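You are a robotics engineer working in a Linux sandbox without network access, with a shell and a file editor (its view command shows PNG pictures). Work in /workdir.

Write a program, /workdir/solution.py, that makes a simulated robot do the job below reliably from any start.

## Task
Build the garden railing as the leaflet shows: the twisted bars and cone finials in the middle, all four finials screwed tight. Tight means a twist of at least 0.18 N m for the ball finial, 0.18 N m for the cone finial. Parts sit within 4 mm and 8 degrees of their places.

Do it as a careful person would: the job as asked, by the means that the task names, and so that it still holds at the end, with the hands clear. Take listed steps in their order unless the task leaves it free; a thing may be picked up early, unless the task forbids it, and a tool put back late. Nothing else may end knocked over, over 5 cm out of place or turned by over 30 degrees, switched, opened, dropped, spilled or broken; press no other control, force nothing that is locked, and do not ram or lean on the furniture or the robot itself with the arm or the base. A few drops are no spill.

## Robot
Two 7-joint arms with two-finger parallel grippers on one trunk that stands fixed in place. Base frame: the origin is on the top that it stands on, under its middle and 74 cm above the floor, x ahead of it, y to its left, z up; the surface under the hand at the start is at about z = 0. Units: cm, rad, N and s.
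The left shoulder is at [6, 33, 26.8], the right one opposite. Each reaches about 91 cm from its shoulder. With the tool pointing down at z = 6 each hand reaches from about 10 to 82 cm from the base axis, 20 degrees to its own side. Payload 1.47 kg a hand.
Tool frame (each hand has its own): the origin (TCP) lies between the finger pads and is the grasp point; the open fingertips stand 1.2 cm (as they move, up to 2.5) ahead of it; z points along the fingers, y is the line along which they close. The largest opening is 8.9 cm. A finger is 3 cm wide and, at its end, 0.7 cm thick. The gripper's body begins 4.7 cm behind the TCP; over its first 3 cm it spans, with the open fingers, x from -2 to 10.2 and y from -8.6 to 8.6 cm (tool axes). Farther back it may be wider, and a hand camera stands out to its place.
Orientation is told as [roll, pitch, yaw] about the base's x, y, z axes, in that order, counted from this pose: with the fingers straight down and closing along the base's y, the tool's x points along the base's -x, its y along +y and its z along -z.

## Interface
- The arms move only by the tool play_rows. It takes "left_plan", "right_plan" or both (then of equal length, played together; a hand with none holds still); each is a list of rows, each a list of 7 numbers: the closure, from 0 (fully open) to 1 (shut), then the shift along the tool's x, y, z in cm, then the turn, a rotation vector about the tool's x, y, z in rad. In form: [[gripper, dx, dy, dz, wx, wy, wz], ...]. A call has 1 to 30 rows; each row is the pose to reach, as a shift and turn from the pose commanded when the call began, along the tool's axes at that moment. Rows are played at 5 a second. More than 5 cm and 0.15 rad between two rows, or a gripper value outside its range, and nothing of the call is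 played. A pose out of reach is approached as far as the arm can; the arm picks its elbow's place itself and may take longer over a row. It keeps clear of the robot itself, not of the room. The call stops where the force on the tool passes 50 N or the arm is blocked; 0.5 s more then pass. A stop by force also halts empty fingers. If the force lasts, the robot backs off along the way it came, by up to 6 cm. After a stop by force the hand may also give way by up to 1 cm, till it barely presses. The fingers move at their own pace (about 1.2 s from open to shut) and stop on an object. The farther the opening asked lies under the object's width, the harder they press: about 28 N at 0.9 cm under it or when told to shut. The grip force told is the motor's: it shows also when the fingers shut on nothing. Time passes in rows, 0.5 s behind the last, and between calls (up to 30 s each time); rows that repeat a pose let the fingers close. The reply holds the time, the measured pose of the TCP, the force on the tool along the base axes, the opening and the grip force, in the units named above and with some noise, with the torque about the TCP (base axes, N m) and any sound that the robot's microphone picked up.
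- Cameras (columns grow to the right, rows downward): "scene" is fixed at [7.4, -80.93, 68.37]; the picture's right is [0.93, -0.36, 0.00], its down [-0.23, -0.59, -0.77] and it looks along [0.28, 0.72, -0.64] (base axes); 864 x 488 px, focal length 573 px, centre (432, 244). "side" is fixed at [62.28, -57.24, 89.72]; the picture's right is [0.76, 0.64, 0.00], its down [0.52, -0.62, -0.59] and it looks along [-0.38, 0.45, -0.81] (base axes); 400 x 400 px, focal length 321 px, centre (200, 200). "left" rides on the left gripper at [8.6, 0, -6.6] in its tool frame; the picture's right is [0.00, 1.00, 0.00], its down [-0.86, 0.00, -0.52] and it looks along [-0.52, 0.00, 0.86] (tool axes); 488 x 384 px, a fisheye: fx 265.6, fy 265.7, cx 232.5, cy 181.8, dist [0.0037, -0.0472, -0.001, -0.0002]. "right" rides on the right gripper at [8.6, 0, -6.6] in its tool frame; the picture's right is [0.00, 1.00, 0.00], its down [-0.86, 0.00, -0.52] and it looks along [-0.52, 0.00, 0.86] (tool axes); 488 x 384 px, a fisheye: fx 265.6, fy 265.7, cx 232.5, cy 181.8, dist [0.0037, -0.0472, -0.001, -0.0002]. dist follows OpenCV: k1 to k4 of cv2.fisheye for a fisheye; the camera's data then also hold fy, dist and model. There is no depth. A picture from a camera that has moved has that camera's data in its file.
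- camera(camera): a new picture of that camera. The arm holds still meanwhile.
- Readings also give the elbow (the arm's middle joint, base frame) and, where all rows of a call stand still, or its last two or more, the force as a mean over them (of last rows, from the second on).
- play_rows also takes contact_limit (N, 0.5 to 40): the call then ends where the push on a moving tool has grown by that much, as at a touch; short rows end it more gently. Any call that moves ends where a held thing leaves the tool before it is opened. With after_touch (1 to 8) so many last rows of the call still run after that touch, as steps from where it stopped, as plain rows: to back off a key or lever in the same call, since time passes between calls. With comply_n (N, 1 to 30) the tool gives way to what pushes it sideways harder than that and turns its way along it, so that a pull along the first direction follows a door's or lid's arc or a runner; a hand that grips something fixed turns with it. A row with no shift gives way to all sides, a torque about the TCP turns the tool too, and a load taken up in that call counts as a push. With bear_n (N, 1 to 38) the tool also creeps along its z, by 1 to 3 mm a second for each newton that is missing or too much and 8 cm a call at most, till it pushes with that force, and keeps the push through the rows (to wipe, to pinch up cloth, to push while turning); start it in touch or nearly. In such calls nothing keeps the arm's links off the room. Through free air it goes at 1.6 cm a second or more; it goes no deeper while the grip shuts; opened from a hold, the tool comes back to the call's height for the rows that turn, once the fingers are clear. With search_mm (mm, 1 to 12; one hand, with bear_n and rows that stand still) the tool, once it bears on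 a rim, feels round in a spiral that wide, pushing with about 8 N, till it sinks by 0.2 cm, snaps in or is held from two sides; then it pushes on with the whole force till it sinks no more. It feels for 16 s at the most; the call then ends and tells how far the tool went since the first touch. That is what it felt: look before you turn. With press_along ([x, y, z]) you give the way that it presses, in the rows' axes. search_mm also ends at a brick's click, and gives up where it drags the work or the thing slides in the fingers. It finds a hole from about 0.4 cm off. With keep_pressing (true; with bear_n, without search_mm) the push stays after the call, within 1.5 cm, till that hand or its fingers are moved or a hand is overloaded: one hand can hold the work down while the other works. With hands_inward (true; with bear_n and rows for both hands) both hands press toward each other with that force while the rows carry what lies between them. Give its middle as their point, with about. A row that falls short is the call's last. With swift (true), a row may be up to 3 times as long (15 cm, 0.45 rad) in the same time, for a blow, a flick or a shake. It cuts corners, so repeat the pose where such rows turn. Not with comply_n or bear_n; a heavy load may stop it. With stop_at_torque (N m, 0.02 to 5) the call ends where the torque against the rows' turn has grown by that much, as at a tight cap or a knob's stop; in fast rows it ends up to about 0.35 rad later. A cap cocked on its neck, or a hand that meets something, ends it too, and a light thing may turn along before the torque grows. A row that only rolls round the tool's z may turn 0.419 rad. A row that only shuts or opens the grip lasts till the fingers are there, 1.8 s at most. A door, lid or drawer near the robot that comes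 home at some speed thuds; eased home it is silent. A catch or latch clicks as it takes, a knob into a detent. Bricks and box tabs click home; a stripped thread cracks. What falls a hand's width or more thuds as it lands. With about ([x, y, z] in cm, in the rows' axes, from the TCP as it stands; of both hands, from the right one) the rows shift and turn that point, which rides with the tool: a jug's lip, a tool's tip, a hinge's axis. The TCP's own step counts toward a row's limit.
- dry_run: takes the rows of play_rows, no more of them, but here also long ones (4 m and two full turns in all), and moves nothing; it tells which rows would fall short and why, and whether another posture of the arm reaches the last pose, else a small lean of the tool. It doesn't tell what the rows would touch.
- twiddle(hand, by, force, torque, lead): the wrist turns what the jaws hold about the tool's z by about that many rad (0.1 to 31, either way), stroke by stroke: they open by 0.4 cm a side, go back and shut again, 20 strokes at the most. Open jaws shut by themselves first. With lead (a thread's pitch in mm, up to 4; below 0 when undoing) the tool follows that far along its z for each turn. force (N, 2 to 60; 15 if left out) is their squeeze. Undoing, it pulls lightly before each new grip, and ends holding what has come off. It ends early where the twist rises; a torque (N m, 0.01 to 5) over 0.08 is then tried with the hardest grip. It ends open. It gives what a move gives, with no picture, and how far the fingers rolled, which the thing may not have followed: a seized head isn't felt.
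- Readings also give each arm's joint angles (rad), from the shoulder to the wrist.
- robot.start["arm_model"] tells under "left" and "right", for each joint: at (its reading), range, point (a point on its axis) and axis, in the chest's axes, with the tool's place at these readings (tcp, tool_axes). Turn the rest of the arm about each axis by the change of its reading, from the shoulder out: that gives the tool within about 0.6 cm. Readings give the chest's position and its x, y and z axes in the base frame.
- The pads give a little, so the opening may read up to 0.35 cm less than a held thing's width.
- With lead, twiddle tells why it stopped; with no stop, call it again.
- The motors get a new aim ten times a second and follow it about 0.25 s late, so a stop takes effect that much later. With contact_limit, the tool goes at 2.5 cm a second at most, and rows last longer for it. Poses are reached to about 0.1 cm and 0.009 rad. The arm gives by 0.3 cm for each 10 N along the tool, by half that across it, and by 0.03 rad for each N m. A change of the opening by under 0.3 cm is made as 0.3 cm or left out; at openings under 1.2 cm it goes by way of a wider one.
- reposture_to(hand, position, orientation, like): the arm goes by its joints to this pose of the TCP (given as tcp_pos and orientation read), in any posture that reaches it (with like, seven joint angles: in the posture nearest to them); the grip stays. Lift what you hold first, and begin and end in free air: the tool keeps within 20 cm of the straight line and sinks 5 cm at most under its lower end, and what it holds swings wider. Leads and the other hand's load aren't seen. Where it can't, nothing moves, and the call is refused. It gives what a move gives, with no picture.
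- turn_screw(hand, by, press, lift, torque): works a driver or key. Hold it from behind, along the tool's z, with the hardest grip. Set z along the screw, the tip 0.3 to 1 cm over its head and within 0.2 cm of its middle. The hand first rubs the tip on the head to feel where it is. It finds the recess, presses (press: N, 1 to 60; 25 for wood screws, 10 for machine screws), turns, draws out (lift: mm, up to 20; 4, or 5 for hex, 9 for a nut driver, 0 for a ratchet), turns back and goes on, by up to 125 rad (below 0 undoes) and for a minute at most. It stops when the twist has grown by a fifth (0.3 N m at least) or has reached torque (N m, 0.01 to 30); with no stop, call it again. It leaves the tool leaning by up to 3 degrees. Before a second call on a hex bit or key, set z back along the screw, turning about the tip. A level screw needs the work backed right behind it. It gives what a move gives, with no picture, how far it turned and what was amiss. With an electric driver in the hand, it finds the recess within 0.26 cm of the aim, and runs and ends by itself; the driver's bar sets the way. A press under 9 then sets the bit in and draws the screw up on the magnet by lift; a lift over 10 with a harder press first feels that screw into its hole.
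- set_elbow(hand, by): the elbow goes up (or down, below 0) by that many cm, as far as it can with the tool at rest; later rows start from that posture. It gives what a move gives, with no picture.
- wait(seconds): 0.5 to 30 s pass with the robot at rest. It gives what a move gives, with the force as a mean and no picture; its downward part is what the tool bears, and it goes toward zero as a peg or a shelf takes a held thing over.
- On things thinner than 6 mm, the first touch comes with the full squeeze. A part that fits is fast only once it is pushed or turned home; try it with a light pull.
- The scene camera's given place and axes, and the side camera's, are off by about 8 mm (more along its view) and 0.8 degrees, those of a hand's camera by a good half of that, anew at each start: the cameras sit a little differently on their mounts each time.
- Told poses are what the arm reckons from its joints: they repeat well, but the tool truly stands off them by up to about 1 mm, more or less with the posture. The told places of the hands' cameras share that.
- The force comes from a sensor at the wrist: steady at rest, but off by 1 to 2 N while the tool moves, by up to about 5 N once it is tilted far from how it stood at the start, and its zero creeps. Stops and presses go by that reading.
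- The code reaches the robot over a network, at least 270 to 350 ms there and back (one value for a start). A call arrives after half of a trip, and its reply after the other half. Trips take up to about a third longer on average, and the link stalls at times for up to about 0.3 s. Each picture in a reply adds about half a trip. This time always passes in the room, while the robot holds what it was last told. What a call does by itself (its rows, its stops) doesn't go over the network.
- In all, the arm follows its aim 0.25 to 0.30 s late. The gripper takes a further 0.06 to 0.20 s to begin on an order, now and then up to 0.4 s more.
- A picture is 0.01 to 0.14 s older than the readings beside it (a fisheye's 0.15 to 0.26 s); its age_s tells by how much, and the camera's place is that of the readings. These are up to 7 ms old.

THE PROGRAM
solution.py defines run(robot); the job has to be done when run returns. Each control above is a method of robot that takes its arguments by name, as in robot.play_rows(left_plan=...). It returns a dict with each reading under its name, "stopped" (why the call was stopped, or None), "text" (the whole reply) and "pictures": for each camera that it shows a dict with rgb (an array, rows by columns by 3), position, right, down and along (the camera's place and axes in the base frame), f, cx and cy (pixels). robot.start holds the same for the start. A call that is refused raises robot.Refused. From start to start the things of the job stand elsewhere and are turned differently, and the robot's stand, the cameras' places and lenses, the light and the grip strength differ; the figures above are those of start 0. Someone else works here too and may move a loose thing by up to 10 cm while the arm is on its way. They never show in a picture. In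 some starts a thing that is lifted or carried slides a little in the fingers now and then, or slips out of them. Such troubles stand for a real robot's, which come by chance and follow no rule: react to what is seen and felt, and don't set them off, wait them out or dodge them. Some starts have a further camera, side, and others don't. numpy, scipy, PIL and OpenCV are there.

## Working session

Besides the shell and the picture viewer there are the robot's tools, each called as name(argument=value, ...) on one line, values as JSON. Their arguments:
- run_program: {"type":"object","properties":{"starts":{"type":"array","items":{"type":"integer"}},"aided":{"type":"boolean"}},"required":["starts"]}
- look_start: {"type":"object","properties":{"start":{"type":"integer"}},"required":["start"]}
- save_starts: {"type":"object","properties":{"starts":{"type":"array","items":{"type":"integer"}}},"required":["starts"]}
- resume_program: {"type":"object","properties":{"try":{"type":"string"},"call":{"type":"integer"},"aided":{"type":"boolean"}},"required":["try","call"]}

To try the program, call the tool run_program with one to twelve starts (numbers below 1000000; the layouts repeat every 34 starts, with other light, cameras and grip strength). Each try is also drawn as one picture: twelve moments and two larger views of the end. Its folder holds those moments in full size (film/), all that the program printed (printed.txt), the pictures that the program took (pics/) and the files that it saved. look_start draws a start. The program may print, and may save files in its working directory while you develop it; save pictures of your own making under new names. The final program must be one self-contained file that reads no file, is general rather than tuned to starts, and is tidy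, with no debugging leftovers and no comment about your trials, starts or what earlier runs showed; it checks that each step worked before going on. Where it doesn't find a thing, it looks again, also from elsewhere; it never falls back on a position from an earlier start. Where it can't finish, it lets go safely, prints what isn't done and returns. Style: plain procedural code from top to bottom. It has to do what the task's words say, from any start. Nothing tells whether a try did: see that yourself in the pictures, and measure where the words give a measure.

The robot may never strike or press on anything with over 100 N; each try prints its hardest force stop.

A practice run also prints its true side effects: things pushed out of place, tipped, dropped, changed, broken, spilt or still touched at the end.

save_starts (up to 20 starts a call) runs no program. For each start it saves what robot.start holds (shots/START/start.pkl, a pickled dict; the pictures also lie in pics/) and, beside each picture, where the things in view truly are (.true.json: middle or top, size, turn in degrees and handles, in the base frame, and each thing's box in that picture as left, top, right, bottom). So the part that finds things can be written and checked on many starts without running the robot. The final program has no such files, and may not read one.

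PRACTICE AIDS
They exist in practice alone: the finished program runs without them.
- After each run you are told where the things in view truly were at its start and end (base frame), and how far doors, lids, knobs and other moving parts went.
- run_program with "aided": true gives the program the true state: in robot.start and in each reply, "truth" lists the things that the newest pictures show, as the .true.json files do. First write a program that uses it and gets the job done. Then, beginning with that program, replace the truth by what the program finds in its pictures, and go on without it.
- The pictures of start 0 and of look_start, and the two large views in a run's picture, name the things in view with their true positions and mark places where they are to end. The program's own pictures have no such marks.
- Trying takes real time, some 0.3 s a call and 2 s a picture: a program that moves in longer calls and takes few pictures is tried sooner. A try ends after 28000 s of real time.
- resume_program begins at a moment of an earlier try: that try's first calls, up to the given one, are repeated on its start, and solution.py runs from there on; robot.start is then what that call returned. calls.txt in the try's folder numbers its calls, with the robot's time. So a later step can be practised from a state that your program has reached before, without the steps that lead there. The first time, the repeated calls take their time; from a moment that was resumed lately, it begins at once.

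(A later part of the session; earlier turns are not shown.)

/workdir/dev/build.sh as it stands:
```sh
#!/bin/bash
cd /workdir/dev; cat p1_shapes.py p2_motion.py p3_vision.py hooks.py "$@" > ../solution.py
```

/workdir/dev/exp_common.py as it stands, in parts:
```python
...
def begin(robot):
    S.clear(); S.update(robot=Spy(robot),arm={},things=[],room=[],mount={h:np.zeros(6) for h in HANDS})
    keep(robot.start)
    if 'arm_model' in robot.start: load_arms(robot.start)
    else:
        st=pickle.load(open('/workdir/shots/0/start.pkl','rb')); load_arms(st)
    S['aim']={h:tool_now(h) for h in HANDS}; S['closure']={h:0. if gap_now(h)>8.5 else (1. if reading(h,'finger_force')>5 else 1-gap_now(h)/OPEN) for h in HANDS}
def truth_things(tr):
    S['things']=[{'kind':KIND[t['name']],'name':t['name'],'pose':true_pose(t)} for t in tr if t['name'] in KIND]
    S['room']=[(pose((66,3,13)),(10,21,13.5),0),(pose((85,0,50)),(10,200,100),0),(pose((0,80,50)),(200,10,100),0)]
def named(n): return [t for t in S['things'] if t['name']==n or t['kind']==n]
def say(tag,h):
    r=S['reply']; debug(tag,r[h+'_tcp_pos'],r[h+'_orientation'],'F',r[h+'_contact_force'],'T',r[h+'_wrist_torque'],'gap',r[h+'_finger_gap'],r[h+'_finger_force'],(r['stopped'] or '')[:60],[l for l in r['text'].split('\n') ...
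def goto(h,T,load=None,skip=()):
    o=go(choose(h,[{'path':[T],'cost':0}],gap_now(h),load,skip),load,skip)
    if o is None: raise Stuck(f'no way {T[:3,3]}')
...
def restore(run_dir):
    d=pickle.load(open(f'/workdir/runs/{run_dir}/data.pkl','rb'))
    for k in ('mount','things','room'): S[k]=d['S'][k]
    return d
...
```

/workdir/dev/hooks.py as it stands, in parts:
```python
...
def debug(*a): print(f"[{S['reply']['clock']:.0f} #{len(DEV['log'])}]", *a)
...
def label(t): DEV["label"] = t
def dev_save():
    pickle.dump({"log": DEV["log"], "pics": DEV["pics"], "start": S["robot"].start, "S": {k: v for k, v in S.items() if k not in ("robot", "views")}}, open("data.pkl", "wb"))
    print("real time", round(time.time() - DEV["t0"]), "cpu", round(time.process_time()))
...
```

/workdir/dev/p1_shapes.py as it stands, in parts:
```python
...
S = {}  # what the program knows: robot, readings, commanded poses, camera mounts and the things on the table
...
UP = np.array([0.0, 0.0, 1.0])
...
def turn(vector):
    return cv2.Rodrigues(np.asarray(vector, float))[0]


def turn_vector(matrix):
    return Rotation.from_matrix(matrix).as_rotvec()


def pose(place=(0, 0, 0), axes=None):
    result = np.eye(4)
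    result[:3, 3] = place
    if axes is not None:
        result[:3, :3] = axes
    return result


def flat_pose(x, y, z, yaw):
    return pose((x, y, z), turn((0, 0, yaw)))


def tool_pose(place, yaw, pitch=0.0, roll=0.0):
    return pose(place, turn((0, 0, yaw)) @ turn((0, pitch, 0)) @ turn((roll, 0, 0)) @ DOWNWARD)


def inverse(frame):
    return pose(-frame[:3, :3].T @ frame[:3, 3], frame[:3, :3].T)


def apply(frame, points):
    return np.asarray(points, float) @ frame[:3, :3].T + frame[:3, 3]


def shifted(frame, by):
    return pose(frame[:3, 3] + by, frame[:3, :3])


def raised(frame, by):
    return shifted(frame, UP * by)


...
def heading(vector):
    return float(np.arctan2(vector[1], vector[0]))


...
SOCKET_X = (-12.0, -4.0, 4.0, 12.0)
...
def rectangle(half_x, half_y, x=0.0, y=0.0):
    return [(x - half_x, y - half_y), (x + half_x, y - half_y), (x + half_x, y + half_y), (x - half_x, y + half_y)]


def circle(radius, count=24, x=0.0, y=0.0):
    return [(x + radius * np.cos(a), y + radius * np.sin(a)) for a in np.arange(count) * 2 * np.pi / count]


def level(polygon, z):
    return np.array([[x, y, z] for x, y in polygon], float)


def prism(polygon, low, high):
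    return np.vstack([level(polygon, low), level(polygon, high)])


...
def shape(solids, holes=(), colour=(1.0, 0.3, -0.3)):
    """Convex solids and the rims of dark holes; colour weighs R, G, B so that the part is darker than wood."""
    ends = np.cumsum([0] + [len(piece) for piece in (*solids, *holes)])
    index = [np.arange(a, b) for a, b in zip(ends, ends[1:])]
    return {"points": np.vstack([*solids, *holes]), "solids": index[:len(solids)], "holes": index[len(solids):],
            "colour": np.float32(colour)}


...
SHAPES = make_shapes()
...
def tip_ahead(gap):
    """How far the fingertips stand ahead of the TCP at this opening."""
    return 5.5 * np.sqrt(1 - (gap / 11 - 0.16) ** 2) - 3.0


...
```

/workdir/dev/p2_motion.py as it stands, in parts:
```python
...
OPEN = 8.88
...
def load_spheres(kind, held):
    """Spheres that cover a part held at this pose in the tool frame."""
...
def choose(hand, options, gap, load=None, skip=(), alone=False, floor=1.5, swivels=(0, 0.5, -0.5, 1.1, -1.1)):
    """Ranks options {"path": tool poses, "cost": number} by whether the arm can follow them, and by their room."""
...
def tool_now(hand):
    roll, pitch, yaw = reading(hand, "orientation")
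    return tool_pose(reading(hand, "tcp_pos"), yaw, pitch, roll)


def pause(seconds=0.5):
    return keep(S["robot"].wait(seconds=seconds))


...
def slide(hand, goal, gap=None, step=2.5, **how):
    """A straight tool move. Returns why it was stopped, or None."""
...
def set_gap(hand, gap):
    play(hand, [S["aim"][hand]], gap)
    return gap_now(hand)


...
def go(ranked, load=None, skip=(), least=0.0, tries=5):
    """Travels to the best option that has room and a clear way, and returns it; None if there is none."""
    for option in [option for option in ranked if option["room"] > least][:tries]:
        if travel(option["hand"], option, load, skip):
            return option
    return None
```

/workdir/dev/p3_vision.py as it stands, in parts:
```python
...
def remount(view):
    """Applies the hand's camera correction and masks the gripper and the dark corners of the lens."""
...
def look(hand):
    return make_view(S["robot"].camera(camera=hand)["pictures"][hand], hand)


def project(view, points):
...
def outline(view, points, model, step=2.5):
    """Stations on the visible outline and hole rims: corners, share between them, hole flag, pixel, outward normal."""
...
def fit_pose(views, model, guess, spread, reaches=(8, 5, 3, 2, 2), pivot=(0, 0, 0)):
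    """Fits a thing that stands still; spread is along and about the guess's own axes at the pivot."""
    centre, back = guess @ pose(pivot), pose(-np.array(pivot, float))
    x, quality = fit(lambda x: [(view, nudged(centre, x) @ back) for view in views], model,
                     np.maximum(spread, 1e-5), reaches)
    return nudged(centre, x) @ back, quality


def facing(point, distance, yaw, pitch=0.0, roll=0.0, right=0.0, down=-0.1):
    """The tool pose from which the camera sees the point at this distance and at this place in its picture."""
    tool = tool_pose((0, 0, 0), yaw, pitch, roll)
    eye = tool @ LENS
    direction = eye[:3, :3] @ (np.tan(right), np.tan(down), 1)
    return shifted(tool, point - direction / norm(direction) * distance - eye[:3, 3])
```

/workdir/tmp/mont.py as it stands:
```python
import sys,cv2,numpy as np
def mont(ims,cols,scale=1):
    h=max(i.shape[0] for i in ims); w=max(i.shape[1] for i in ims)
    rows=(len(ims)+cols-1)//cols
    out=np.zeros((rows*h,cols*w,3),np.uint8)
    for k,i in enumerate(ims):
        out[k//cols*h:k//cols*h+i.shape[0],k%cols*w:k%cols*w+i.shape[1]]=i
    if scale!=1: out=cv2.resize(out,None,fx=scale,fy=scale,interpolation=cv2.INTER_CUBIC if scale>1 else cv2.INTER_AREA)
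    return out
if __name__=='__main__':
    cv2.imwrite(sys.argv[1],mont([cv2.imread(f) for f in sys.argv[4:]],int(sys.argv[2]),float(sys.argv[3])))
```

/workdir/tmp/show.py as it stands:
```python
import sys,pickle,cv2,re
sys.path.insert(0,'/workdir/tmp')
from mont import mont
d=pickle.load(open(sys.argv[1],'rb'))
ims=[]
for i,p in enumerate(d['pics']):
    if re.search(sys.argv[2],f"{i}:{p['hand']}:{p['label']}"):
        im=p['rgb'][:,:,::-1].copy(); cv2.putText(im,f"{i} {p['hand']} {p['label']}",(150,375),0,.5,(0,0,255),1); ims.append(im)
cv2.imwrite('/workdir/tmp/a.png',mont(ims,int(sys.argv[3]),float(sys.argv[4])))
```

View /workdir/tmp/a.png

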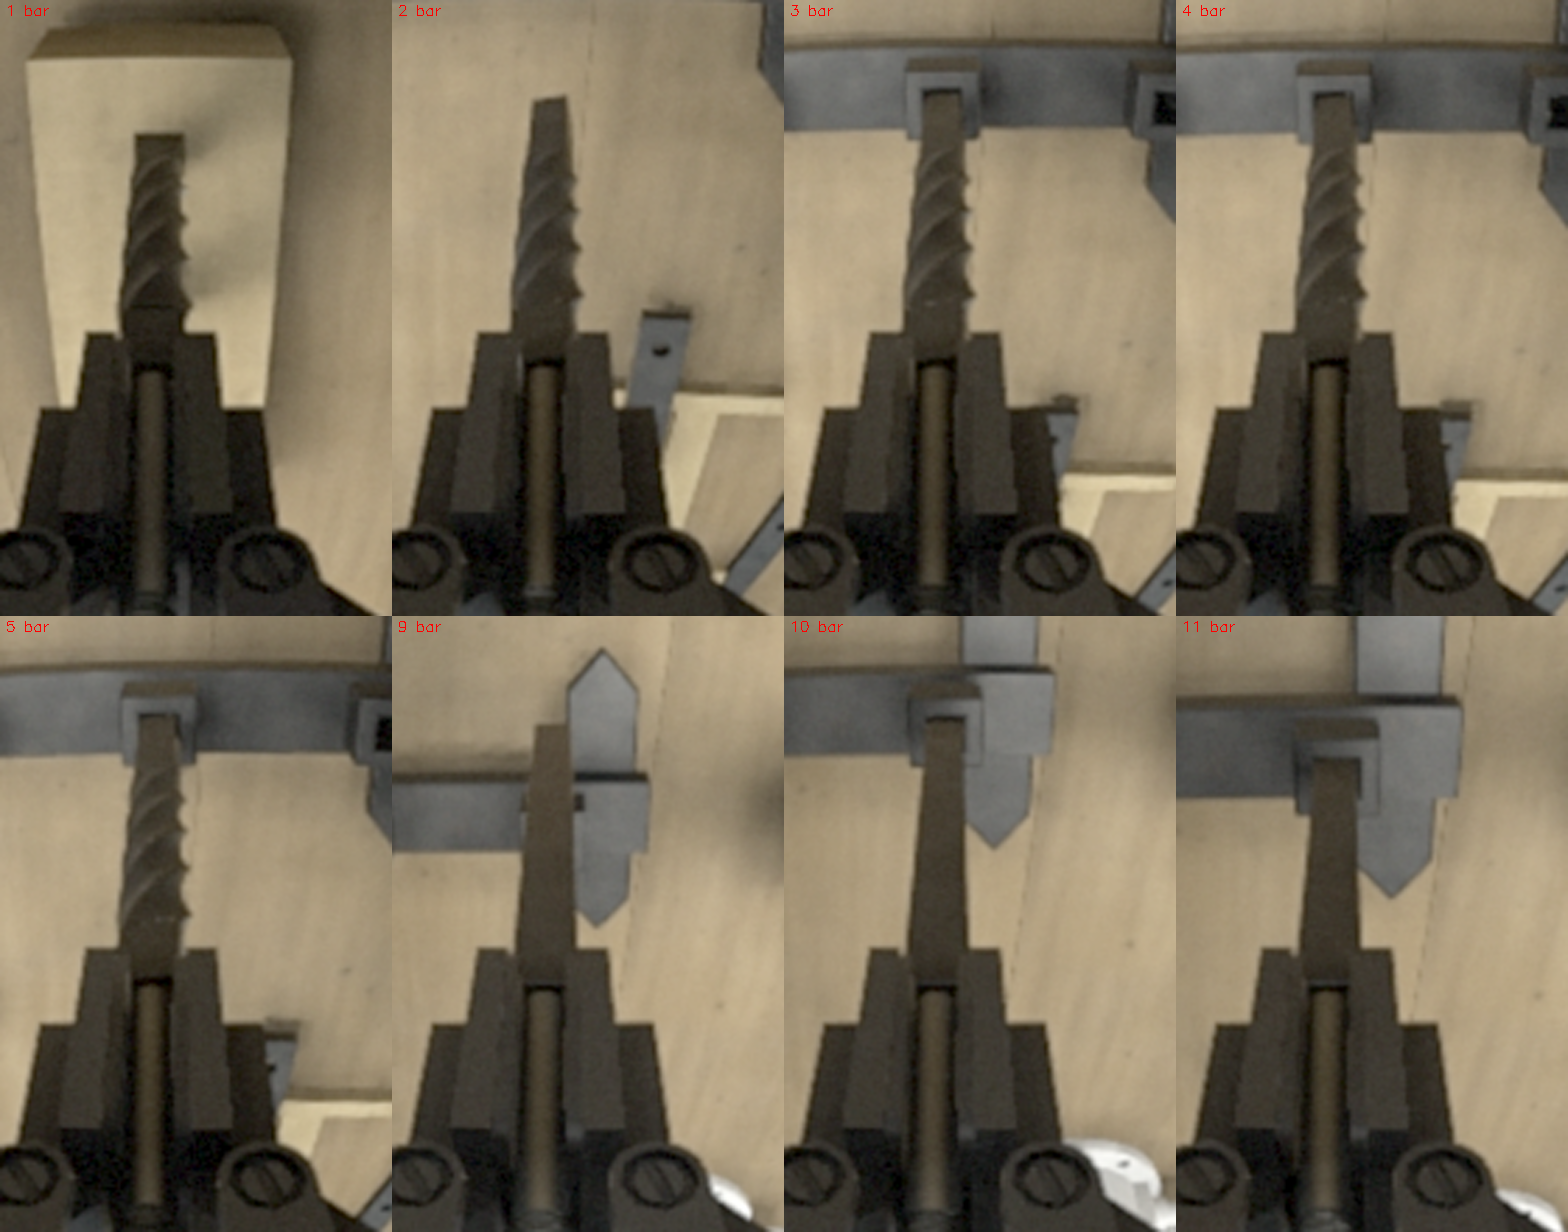

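```bash
cd /workdir; tail -3 runs/007_start0/calls.txt; cat > dev/e3.py <<'EOF'
def run(robot):
    begin(robot); restore('007_start0')
    try: main()
    finally: dev_save()
def assembly():
    F=SHAPES['foot']; sol=[F['points'][i] for i in F['solids']]
    for x in SOCKET_X:
        sol+=[prism(rectangle(.6,.6,x),4.6,14.6) if abs(x)>5 else prism(circle(.72,8,x),4.6,14.6),prism(circle(.4,16,x),14.6,20.2)]
    return shape(sol)
def main():
    foot=named('foot')[0]; h='right'; rail=named('straight')[0]; R=rail['pose']; yaw=heading(R[:3,0])
    G=[tool_pose(apply(R,(0,0,0))+UP*(tip_ahead(2.4)-.6),yaw+k*np.pi) for k in(0,1)]
    set_gap(h,5)
    o=go(choose(h,[{'path':[raised(g,8),g],'cost':0} for g in G],5,skip=[rail]+named('rest'))); g=o['path'][1]; label('rail'); v=look(h)
    R2,q=fit_pose([v],SHAPES['straight'],R,(.5,.5,.02,0,0,.05),(6,4,3,2,2)); debug('rail',R[:3,3],R2[:3,3],q)
    g=R2@inverse(R)@g
    slide(h,g,contact_limit=5); say('down',h); look(h); set_gap(h,0); say('grip',h); look(h)
    held=inverse(tool_now(h))@R2
    slide(h,raised(g,6)); pause(); say('lift',h); v=look(h)
    def inhand(v,held):
        P,q=fit_pose([v],SHAPES['straight'],v['tool']@held,(.3,.1,.2,.03,.03,.02),(5,3,2,2)); n=inverse(v['tool'])@P
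        debug('in hand',n[:3,3],turn_vector(held[:3,:3].T@n[:3,:3]),q); return n
    debug(held[:3,3]); held=inhand(v,held)
    load=load_spheres('straight',held); rail['pose']=None; F=foot['pose']; opts=[]
    for k in range(2):
        P=F@flat_pose(0,0,20.2+1,k*np.pi)@inverse(held); opts+=[{'path':[shifted(P,F[:3,1]*3.5*s+UP*.5),P,raised(P,-6)],'cost':0,'k':k} for s in (1,-1)]
    ranked=choose(h,opts,2.4,load,skip=named('bar')); o=go(ranked,load); pause(); v=look(h); say('near',h)
    held=inhand(v,held)
    A=assembly(); F2,q=fit_pose([v],A,F,(.3,.3,0,0,0,.02),(4,3,2,2)); debug('foot',F[:3,3],F2[:3,3],np.degrees(heading(F2[:3,0])),q)
    P=F2@flat_pose(0,0,20.2+.6,o['k']*np.pi)@inverse(held)
    side=o['path'][0][:3,3]-o['path'][1][:3,3]
    slide(h,shifted(P,-side*(1,1,0))); pause(); v2=look(h)
    F3,q=fit_pose([v2],A,F,(.3,.3,0,0,0,.02),(4,3,2,2)); debug('foot',F3[:3,3],np.degrees(heading(F3[:3,0])),q)
    F2,q=fit_pose([v,v2],A,F,(.3,.3,0,0,0,.02),(4,3,2,2)); debug('foot',F2[:3,3],np.degrees(heading(F2[:3,0])),q)
    held=inhand(v2,held)
    P=F2@flat_pose(0,0,20.2+.6,o['k']*np.pi)@inverse(held)
    slide(h,P); pause(); look(h)
    at=lambda:apply(inverse(F2)@tool_now(h)@held,[(-12,0,0),(12,0,0)]).ravel()
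    debug('at',at())
    slide(h,raised(P,-7),step=.3,contact_limit=3); say('ins',h); debug('at',at()); look(h)
    foot['pose']=F2; S['held']=held
EOF
dev/build.sh exp_common.py e3.py
```

```text
183 316.9 s reposture_to
184 317.3 s camera
185 320.1 s reposture_to
```

resume_program(try="007_start0", call=185, aided=true)

```text
start 0: the program ran to its end; ended at 359 s after 23 calls; force stops 0; side effects: gr mid rail is still touched; picture: runs/008_start0/film.png
truly, at the start (base frame, cm): foot rail middle [28.2, 1.2, 2.3], turned -176.0 degrees; plain bar middle [41.8, 36.2, 10.3], turned -91.0 degrees; copper knuckle middle [11.6, -16.2, 1.5], turned 59.0 degrees; twisted bar middle [41.9, 41.2, 10.3], turned -91.0 degrees; copper knuckle middle [22.9, -14.6, 1.5], turned 48.0 degrees; twisted bar middle [41.7, 31.2, 10.3], turned -91.0 degrees; copper knuckle middle [25.4, -43.0, 1.5], turned -121.0 degrees; plain bar middle [41.6, 26.2, 10.3], turned -91.0 degrees; copper knuckle middle [17.1, -10.9, 1.5], turned 127.0 degrees; straight rail middle [38.4, -28.4, 1.6], turned -91.0 degrees; scrolled rail middle [50.2, -27.6, 1.6], turned 77.0 degrees; ball finial middle [41.1, 14.2, 1.2], turned 62.0 degrees; cone finial middle [32.8, 38.0, 1.2], turned -18.0 degrees; cone finial middle [16.7, 23.8, 1.2], turned 96.0 degrees; ball finial middle [26.9, 43.5, 1.2], turned -36.0 degrees; bar block middle [41.8, 33.7, 2.0], turned -91.0 degrees
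truly, at the end (base frame, cm): foot rail middle [28.2, 1.2, 2.3], turned -176.0 degrees; plain bar middle [15.4, 10.5, 2.8], turned -86.0 degrees; copper knuckle middle [11.6, -16.2, 1.5], turned 59.0 degrees; twisted bar middle [32.2, 1.5, 10.7], turned -85.0 degrees; copper knuckle middle [22.9, -14.6, 1.5], turned 48.0 degrees; twisted bar middle [24.2, 0.9, 10.7], turned -86.0 degrees; copper knuckle middle [25.4, -43.0, 1.5], turned -121.0 degrees; plain bar middle [40.2, 2.1, 10.7], turned -85.0 degrees; copper knuckle middle [17.1, -10.9, 1.5], turned 127.0 degrees; straight rail middle [28.4, 1.2, 20.7], turned -176.0 degrees; scrolled rail middle [50.2, -27.6, 1.6], turned 77.0 degrees; ball finial middle [41.1, 14.2, 1.2], turned 62.0 degrees; cone finial middle [32.8, 38.0, 1.2], turned -18.0 degrees; cone finial middle [16.7, 23.8, 1.2], turned 96.0 degrees; ball finial middle [26.9, 43.5, 1.2], turned -36.0 degrees; rail rest middle [41.6, -28.5, 0.6], turned -91.0 degrees
[328 #3] rail [ 38.4 -28.4   1.2] [ 38.444 -28.402   1.196] 0.6975308641975309
[333 #4] down [38.41, -28.37, 3.13] [0.002, 0.0, 1.55] F [-0.3, -0.6, -0.4] T [0.08, -0.04, 0.0] gap 4.99 0.1  []
[335 #6] grip [38.42, -28.38, 3.12] [0.002, 0.0, 1.55] F [-0.5, -0.6, -0.2] T [0.1, -0.05, -0.01] gap 2.4 27.8  []
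[339 #9] lift [38.42, -28.4, 9.09] [0.002, 0.0, 1.55] F [-0.2, -0.5, -4.7] T [0.07, -0.02, 0.0] gap 2.4 27.7  []
[339 #10] [ 0.021 -0.028  1.924]
[339 #10] in hand [-0.041  0.007  1.899] [-0.002 -0.002  0.   ] 0.6374622356495468
[350 #15] near [28.34, -2.4, 23.59] [-0.002, -0.003, 0.081] F [-0.3, -0.4, -4.0] T [0.06, -0.05, 0.0] gap 2.4 27.9  []
[350 #15] in hand [-0.059  0.021  1.894] [-0.003  0.003 -0.002] 0.7933130699088146
[350 #15] foot [28.155  1.095  0.   ] [28.232  1.211  0.   ] -175.75925452800203 0.4811320754716981
[353 #18] foot [28.247  1.281 -0.   ] -175.57581509213233 0.48242811501597443
[353 #18] foot [28.252  1.236 -0.   ] -175.69041966534402 0.4592476489028213
[353 #18] in hand [0.224 0.043 1.625] [ 0.006 -0.018  0.004] 0.739938080495356
[357 #21] at [-11.979  -0.017  20.78   12.021  -0.017  20.805]
[358 #22] ins [28.39, 1.14, 22.2] [0.002, -0.014, 0.073] F [-0.4, -0.3, -2.9] T [0.05, -0.02, 0.0] gap 2.4 28.2 stopped in row 3 (right hand): the force on the tool changed []
[358 #22] at [-11.93    0.083  20.536  12.07    0.035  20.609]
real time 175 cpu 1
```

```bash
cd /workdir; python3 tmp/show.py runs/008_start0/data.pkl '^[3-6]:' 2 1.6
```

```text
(no output)
```

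View /workdir/tmp/a.png

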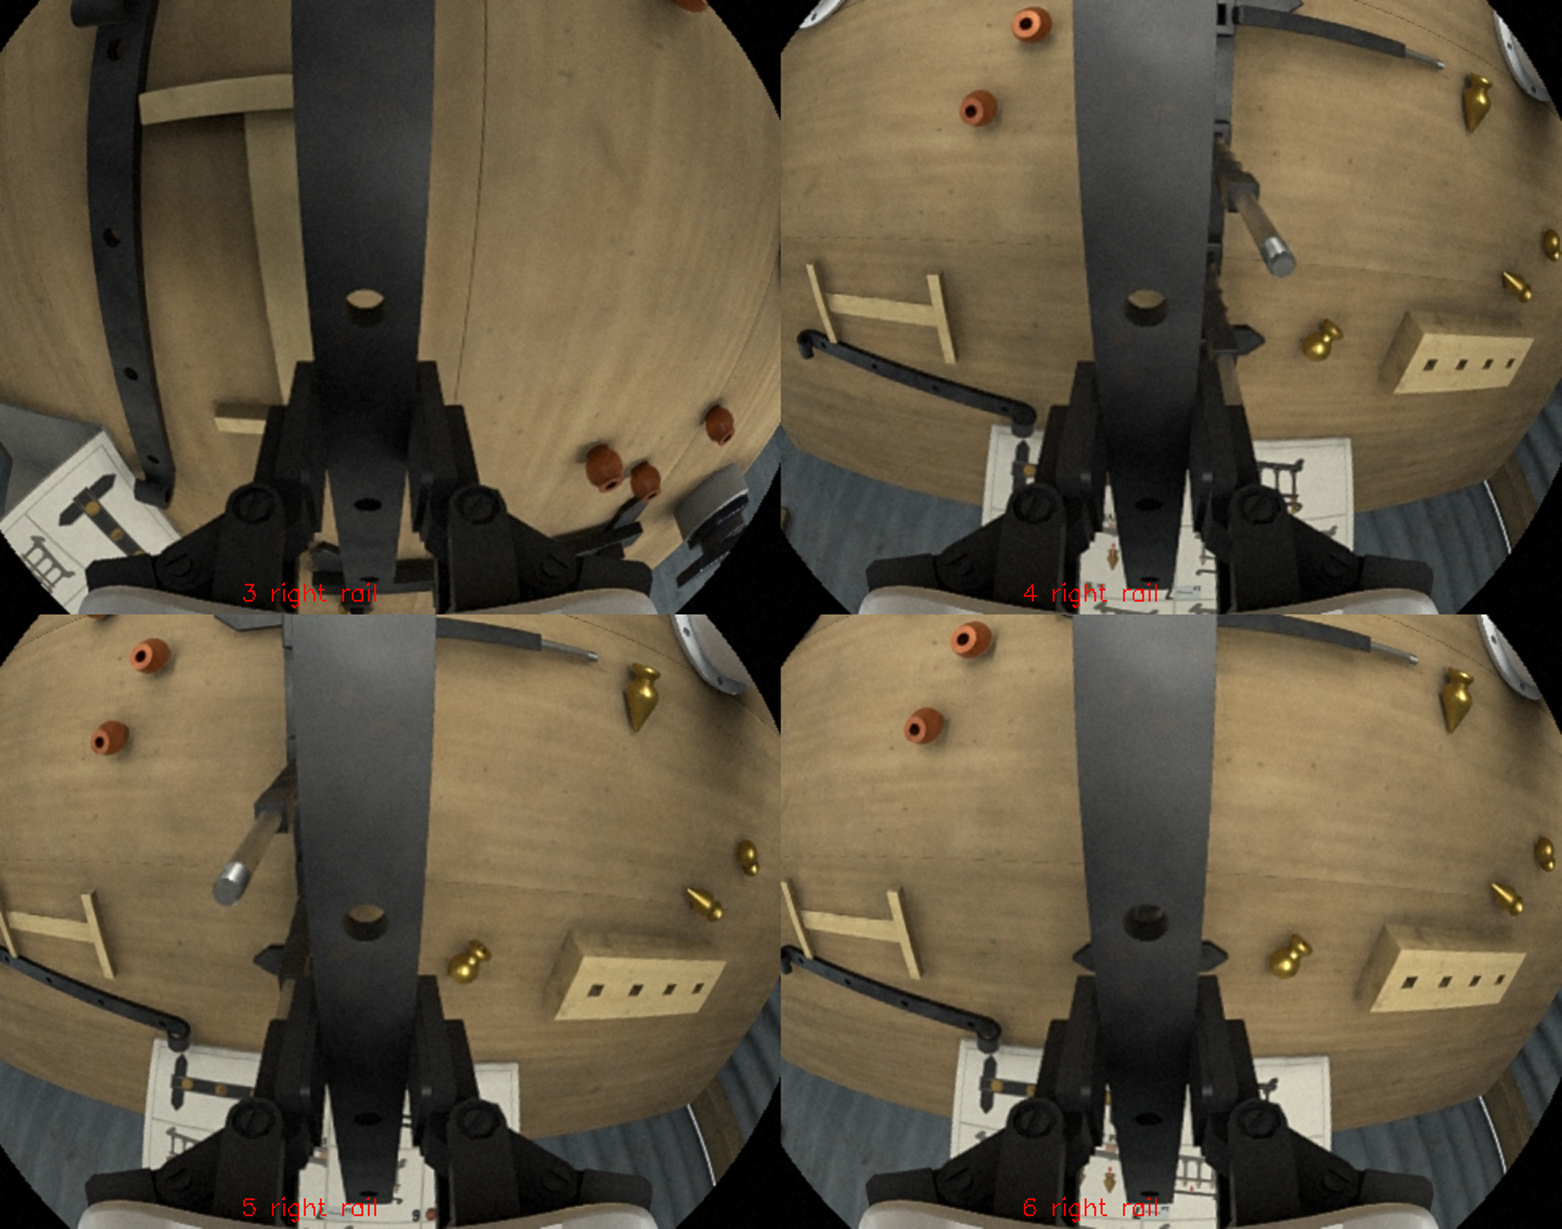

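```bash
cd /workdir; python3 - <<'EOF'
import json,glob,cv2,numpy as np,sys
sys.path.insert(0,'tmp')
from mont import mont
ims=[]
for s in range(34):
    d=json.load(open(f'shots/{s}/pics/000_scene.true.json'))
    for t in d['things']:
        if t['name']=='scrolled rail':
            l,tp,r,b=t['box']
            print(s,t['centre'],t['yaw'],t['tilt'],t['foot_top_z'],r-l,b-tp,end=' | ')
            if r-l>150:
                im=cv2.imread(f'shots/{s}/pics/000_scene.png')
                c=im[max(0,tp-5):b+5,max(0,l-5):r+5]
                c=np.uint8(255*(c/255.)**.6)
                c=cv2.resize(c,None,fx=780/c.shape[1],fy=780/c.shape[1],interpolation=cv2.INTER_CUBIC)[:420]
                c=cv2.copyMakeBorder(c,0,420-c.shape[0],0,780-c.shape[1],cv2.BORDER_CONSTANT); cv2.putText(c,str(s),(5,20),0,.7,(0,0,255),2); ims.append(c)
print(len(ims))
cv2.imwrite('tmp/a.png',mont(ims[:6],2,1))
EOF
```

```text
0 [50.2, -27.6, 1.6] 77.0 0 [0.0, 3.2] 70 146 | 1 [48.0, -45.6, 1.6] 96.0 0 [0.0, 3.2] 18 136 | Traceback (most recent call last):
  File "<stdin>", line 9, in <module>
KeyError: 'box'
```

View /workdir/tmp/a.png

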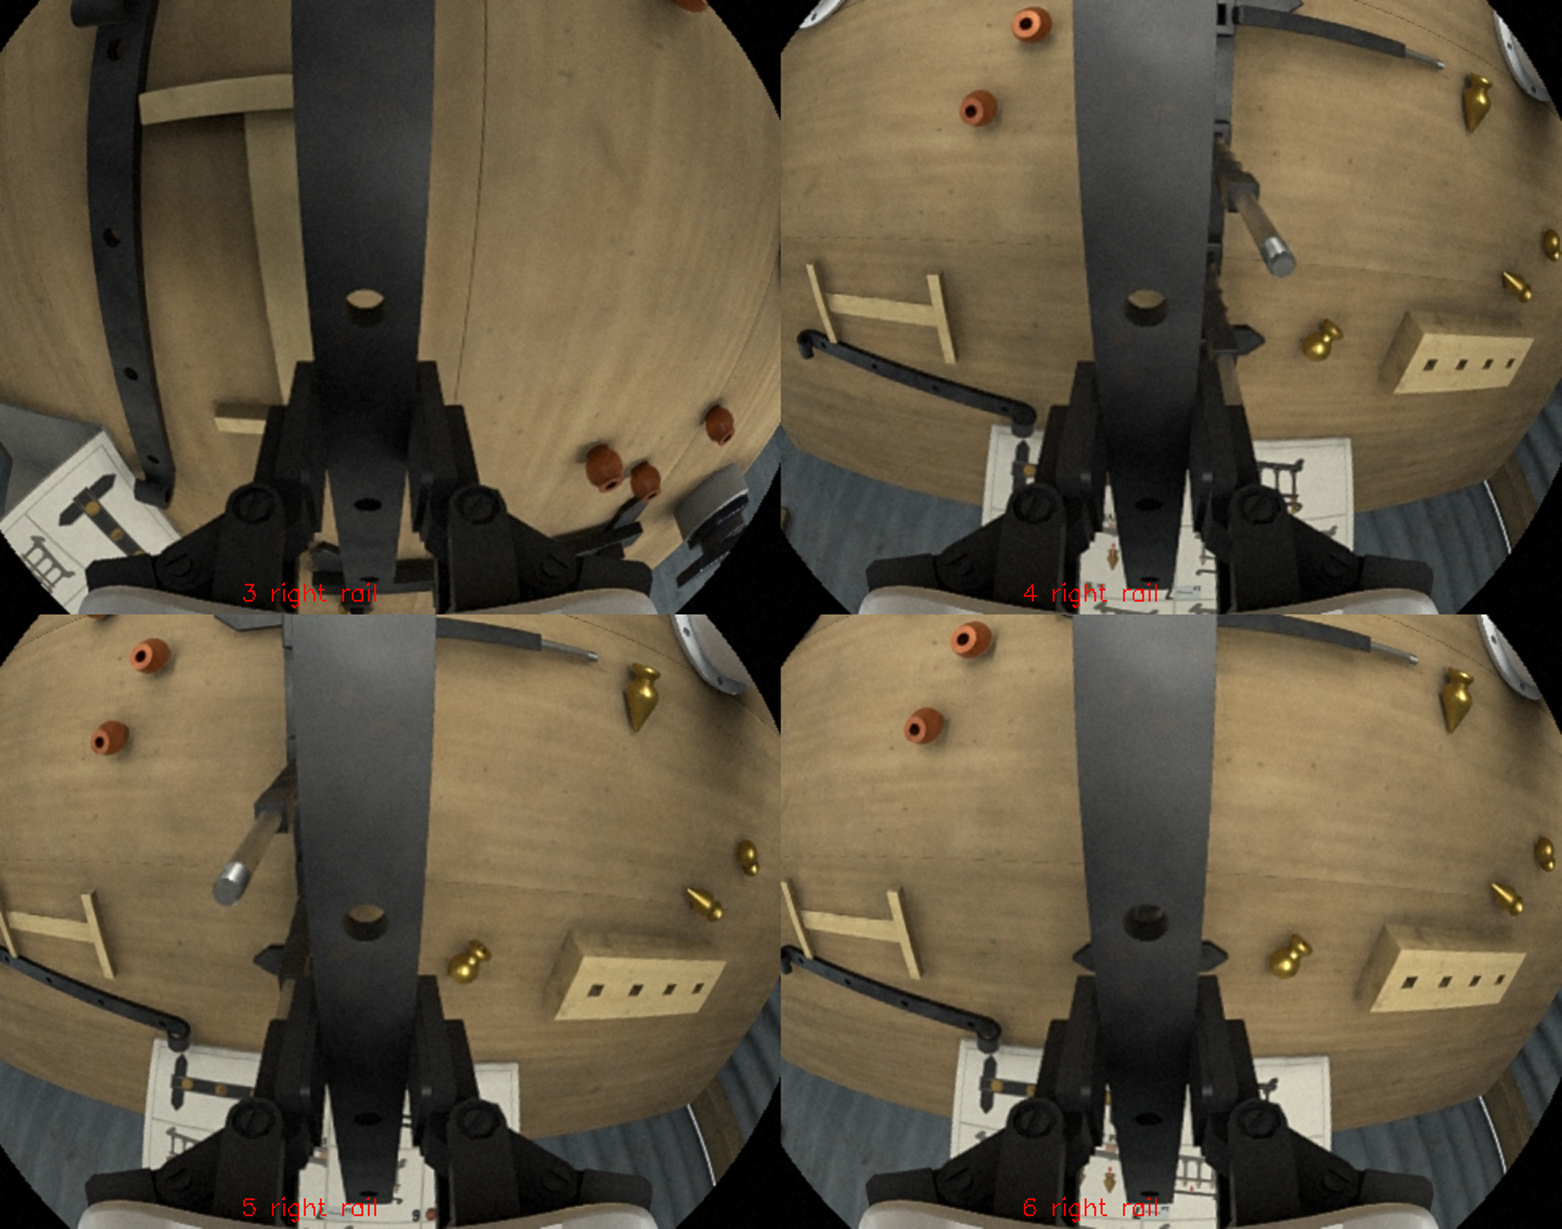

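```bash
cd /workdir; cat > dev/e4.py <<'EOF'
def run(robot):
    begin(robot); truth_things(robot.start['truth'])
    try: main()
    finally: dev_save()
def main():
    h='right'; R=named('scrolled')[0]['pose']; label('scroll')
    for x in (14,-14):
      for s in (1,-1):
        opts=[{'path':[facing(apply(R,(x,0,1.6)),d,heading(R[:3,1]*s)+a,p,0,0,dn)],'cost':abs(a)*3+(d-12)*.1-3*(p+dn)} for d in(12,15,18) for p in(.4,.6,.8) for a in(0,.2,-.2) for dn in (0,) ]
        opts=[dict(o,path=[o['path'][0]@pose((0,0,0))]) for o in opts]
        opts+=[{'path':[facing(apply(R,(x,0,1.6)),d,heading(R[:3,1]*s)+a,p,0,0,dn)],'cost':abs(a)*3+(d-12)*.1+3*(p+dn)-3} for d in(14,17,20) for p in(-1.0,-1.2,-1.4) for a in(0,.2,-.2) for dn in (-.2,) ]
        o=go(choose(h,opts,OPEN,floor=0),least=.5)
        if o: v=look(h); debug(x,s,v['eye'][:3,3],v['eye'][:3,2])
    goto('right',tool_pose((28,-48,36),-1.6))
    h='left'; label('twist')
    for B in [t['pose'] for t in named('twisted bar')]:
        opts=[{'path':[facing(apply(B,(0,0,10)),d,heading(B[:3,1]*s)+a,p,0,0,0)],'cost':abs(a)*3+(d-12)*.1-3*p} for d in(14,17,20) for p in(.6,.8,1.0) for a in(0,.2,-.2) for s in (1,-1)]
        o=go(choose(h,opts,OPEN,floor=0),least=.5)
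        if o: v=look(h); debug(v['eye'][:3,3],v['eye'][:3,2])
EOF
dev/build.sh exp_common.py e4.py
```

```text
(no output)
```

run_program(starts=[0], aided=true)

```text
start 0: the program ran to its end; ended at 63 s after 24 calls; force stops 0; side effects: none; picture: runs/009_start0/film.png
truly, at the start (base frame, cm): foot rail middle [28.2, 1.2, 2.3], turned -176.0 degrees; plain bar middle [41.8, 36.2, 10.3], turned -91.0 degrees; copper knuckle middle [11.6, -16.2, 1.5], turned 59.0 degrees; twisted bar middle [41.9, 41.2, 10.3], turned -91.0 degrees; copper knuckle middle [22.9, -14.6, 1.5], turned 48.0 degrees; twisted bar middle [41.7, 31.2, 10.3], turned -91.0 degrees; copper knuckle middle [25.4, -43.0, 1.5], turned -121.0 degrees; plain bar middle [41.6, 26.2, 10.3], turned -91.0 degrees; copper knuckle middle [17.1, -10.9, 1.5], turned 127.0 degrees; straight rail middle [38.4, -28.4, 1.6], turned -91.0 degrees; scrolled rail middle [50.2, -27.6, 1.6], turned 77.0 degrees; ball finial middle [41.1, 14.2, 1.2], turned 62.0 degrees; cone finial middle [32.8, 38.0, 1.2], turned -18.0 degrees; cone finial middle [16.7, 23.8, 1.2], turned 96.0 degrees; ball finial middle [26.9, 43.5, 1.2], turned -36.0 degrees; bar block middle [41.8, 33.7, 2.0], turned -91.0 degrees
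truly, at the end (base frame, cm): foot rail middle [28.2, 1.2, 2.3], turned -176.0 degrees; plain bar middle [41.8, 36.2, 10.3], turned -91.0 degrees; copper knuckle middle [11.6, -16.2, 1.5], turned 59.0 degrees; twisted bar middle [41.9, 41.2, 10.3], turned -91.0 degrees; copper knuckle middle [22.9, -14.6, 1.5], turned 48.0 degrees; twisted bar middle [41.7, 31.2, 10.3], turned -91.0 degrees; copper knuckle middle [25.4, -43.0, 1.5], turned -121.0 degrees; plain bar middle [41.6, 26.2, 10.3], turned -91.0 degrees; copper knuckle middle [17.1, -10.9, 1.5], turned 127.0 degrees; straight rail middle [38.4, -28.4, 1.6], turned -91.0 degrees; scrolled rail middle [50.2, -27.6, 1.6], turned 77.0 degrees; ball finial middle [41.1, 14.2, 1.2], turned 62.0 degrees; cone finial middle [32.8, 38.0, 1.2], turned -18.0 degrees; cone finial middle [16.7, 23.8, 1.2], turned 96.0 degrees; ball finial middle [26.9, 43.5, 1.2], turned -36.0 degrees; bar block middle [41.8, 33.7, 2.0], turned -91.0 degrees
[8 #3] 14 1 [ 49.61 -13.05  16.11] [ 0.249 -0.057 -0.967]
[17 #7] 14 -1 [ 40.07 -10.83   4.64] [ 0.974 -0.224 -0.025]
[27 #11] -14 1 [ 42.63 -40.19  19.  ] [ 0.251 -0.055 -0.967]
[35 #15] -14 -1 [ 34.63 -35.51   4.66] [ 0.908 -0.417 -0.029]
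[50 #20] [45.45 41.05 24.41] [-0.254  0.004 -0.967]
[62 #24] [47.79 32.32 23.45] [-0.435 -0.082 -0.897]
real time 54 cpu 2
```

```bash
cd /workdir; cat > tmp/env.py <<'EOF'
import sys,pickle
sys.path.insert(0,'/workdir/tmp')
src=''.join(open(f'/workdir/dev/{n}').read() for n in open('/workdir/dev/parts.txt').read().split())
exec(src)
from mont import mont
def load(run):
    d=pickle.load(open(f'/workdir/runs/{run}/data.pkl' if not run.endswith('pkl') else run,'rb')); S.clear(); S.update(d['S']); return d
def view_of(p):
    v=dict(p); v['image']=cv2.GaussianBlur(np.float32(p['rgb']),(0,0),.6); v['free']=np.ones(v['image'].shape[:2],np.uint8)
    if v['hand']: remount(v)
    return v
def overlay(v,items,box=None,sc=3,g=.7):
    x0,y0,x1,y1=box or (0,0,v['rgb'].shape[1],v['rgb'].shape[0])
    im=np.uint8(255*(v['rgb'][y0:y1,x0:x1,::-1]/255.)**g); im=cv2.resize(im,None,fx=sc,fy=sc,interpolation=cv2.INTER_CUBIC)
    for it in items:
        if isinstance(it,np.ndarray): px=project(v,it)
        else:
            m=outline(v,apply(it[1],it[0]['points']),it[0])
            if not m: continue
            px=m[4]
        for p in px:
            q=((p-(x0,y0)+.5)*sc-.5)
            if abs(q).max()<1e4: cv2.circle(im,(int(q[0]*16),int(q[1]*16)),16,(0,255,0),-1,cv2.LINE_AA,4)
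    return im
def save(ims,cols): cv2.imwrite('/workdir/tmp/a.png',mont(ims,cols,1))
EOF
echo "p1_shapes.py p2_motion.py p3_vision.py hooks.py exp_common.py" > dev/parts.txt
rm tmp/a.png; python3 - <<'EOF'
exec(open('/workdir/tmp/env.py').read())
d=load('009_start0'); R=named('scrolled')[0]['pose']
ims=[]
for i,x in((1,14),(3,-14)):
    v=view_of(d['pics'][i]); pts=apply(R,[(x+a,1.2,z) for a in(-2,-1,0,1,2) for z in (0,1,2,3)]+[(x+a,-1.2,z) for a in(-2,2) for z in (0,3)])
    c=project(v,apply(R,[(x,0,1.6)]))[0].astype(int)
    ims.append(overlay(v,[pts],(c[0]-80,c[1]-55,c[0]+80,c[1]+55),4.5,.5))
save(ims,2)
EOF
```

```text
(no output)
```

View /workdir/tmp/a.png

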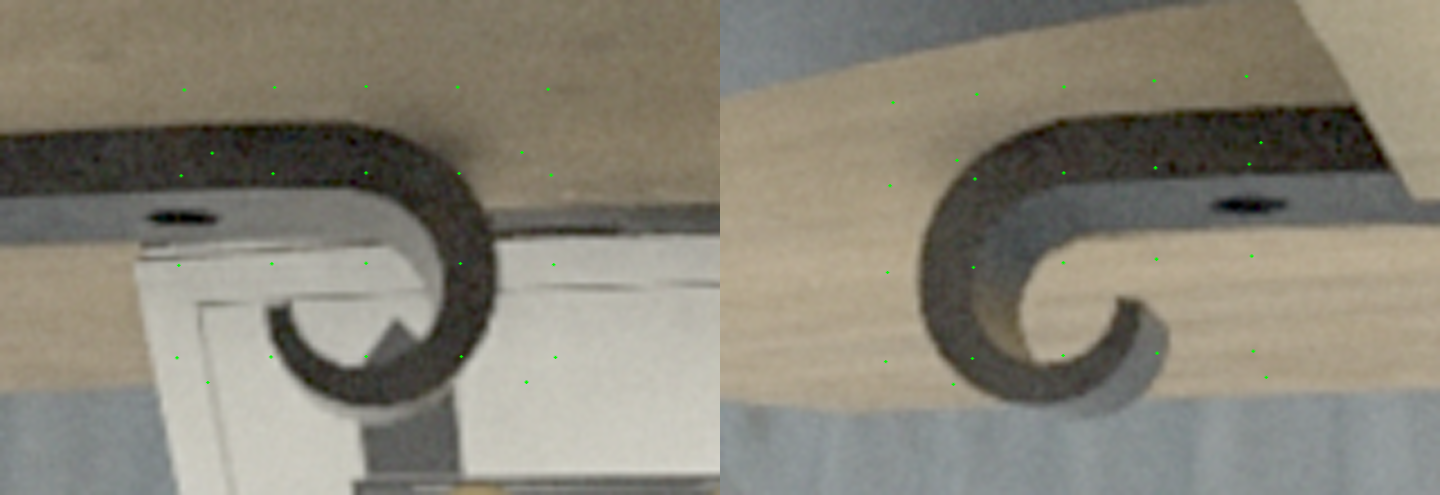

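```bash
cd /workdir; rm tmp/a.png; python3 - <<'EOF'
exec(open('/workdir/tmp/env.py').read())
def twisted(z0,z1,total,half,n=24):
    sq=level(rectangle(half,half),0)
    rings=[sq@turn((0,0,total*k/n)).T+(0,0,z0+(z1-z0)*k/n) for k in range(n+1)]
    return shape([prism(rectangle(.6,.6),0,z0),prism(rectangle(.6,.6),z1,13.4)]+[np.vstack(p) for p in zip(rings,rings[1:])])
cases=[]
d=load('007_start0'); v=view_of(d['pics'][2]); cases.append((v,v['tool']@pose((0,0,16.1),np.diag([1,-1,-1.]))))
d=load('006_start0'); v=view_of([p for p in d['pics'] if p['label']=='bar'][4]); cases.append((v,v['tool']@pose((-.1,0,16.1),np.diag([1,-1,-1.]))))
res=[]
for total in (-2*np.pi,2*np.pi,-2.5*np.pi,2.5*np.pi,3*np.pi,-3*np.pi):
  for z0 in (3.4,3.8,4.2):
    for z1 in (12.2,12.6,13.0):
      for half in (.53,.6):
        m=twisted(z0,z1,total,half)
        res.append((np.mean([fit_pose([v],m,B,(.3,.1,.02,.01,.02,.2),(4,3,2,2),pivot=(0,0,16))[1] for v,B in cases]),round(total/np.pi,1),z0,z1,half))
res.sort(reverse=True)
for r in res[:8]: print(r)
m=twisted(res[0][2],res[0][3],res[0][1]*np.pi,res[0][4]); ims=[]
for v,B in cases:
    P,q=fit_pose([v],m,B,(.3,.1,.02,.01,.02,.2),(4,3,2,2),pivot=(0,0,16)); print((inverse(v['tool'])@P)[:3,3],turn_vector(B[:3,:3].T@P[:3,:3]),q)
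    ims.append(overlay(v,[(m,P)],(205,110,265,230),7,.6))
d=load('009_start0')
for i in (4,5): ims.append(cv2.resize(overlay(view_of(d['pics'][i]),[],(190,100,280,280),7,.6),(420,840)))
save(ims,4)
EOF
```

```text
(np.float64(0.7785522132550746), 2.0, 4.2, 12.2, 0.53)
(np.float64(0.7618577075098815), 2.0, 4.2, 12.6, 0.53)
(np.float64(0.7332298136645963), 3.0, 3.4, 12.6, 0.53)
(np.float64(0.72723339822626), 2.0, 3.8, 12.6, 0.53)
(np.float64(0.7263420033204206), 2.0, 3.8, 12.2, 0.53)
(np.float64(0.7163645038167938), 2.5, 3.4, 13.0, 0.6)
(np.float64(0.7100213219616205), 3.0, 3.4, 13.0, 0.53)
(np.float64(0.7096920289855073), 2.5, 4.2, 13.0, 0.53)
[ 0.144 -0.02  16.099] [0.002 0.01  0.073] 0.8620689655172413
[-0.128 -0.001 16.098] [ 0.001  0.017 -0.011] 0.6950354609929078
```

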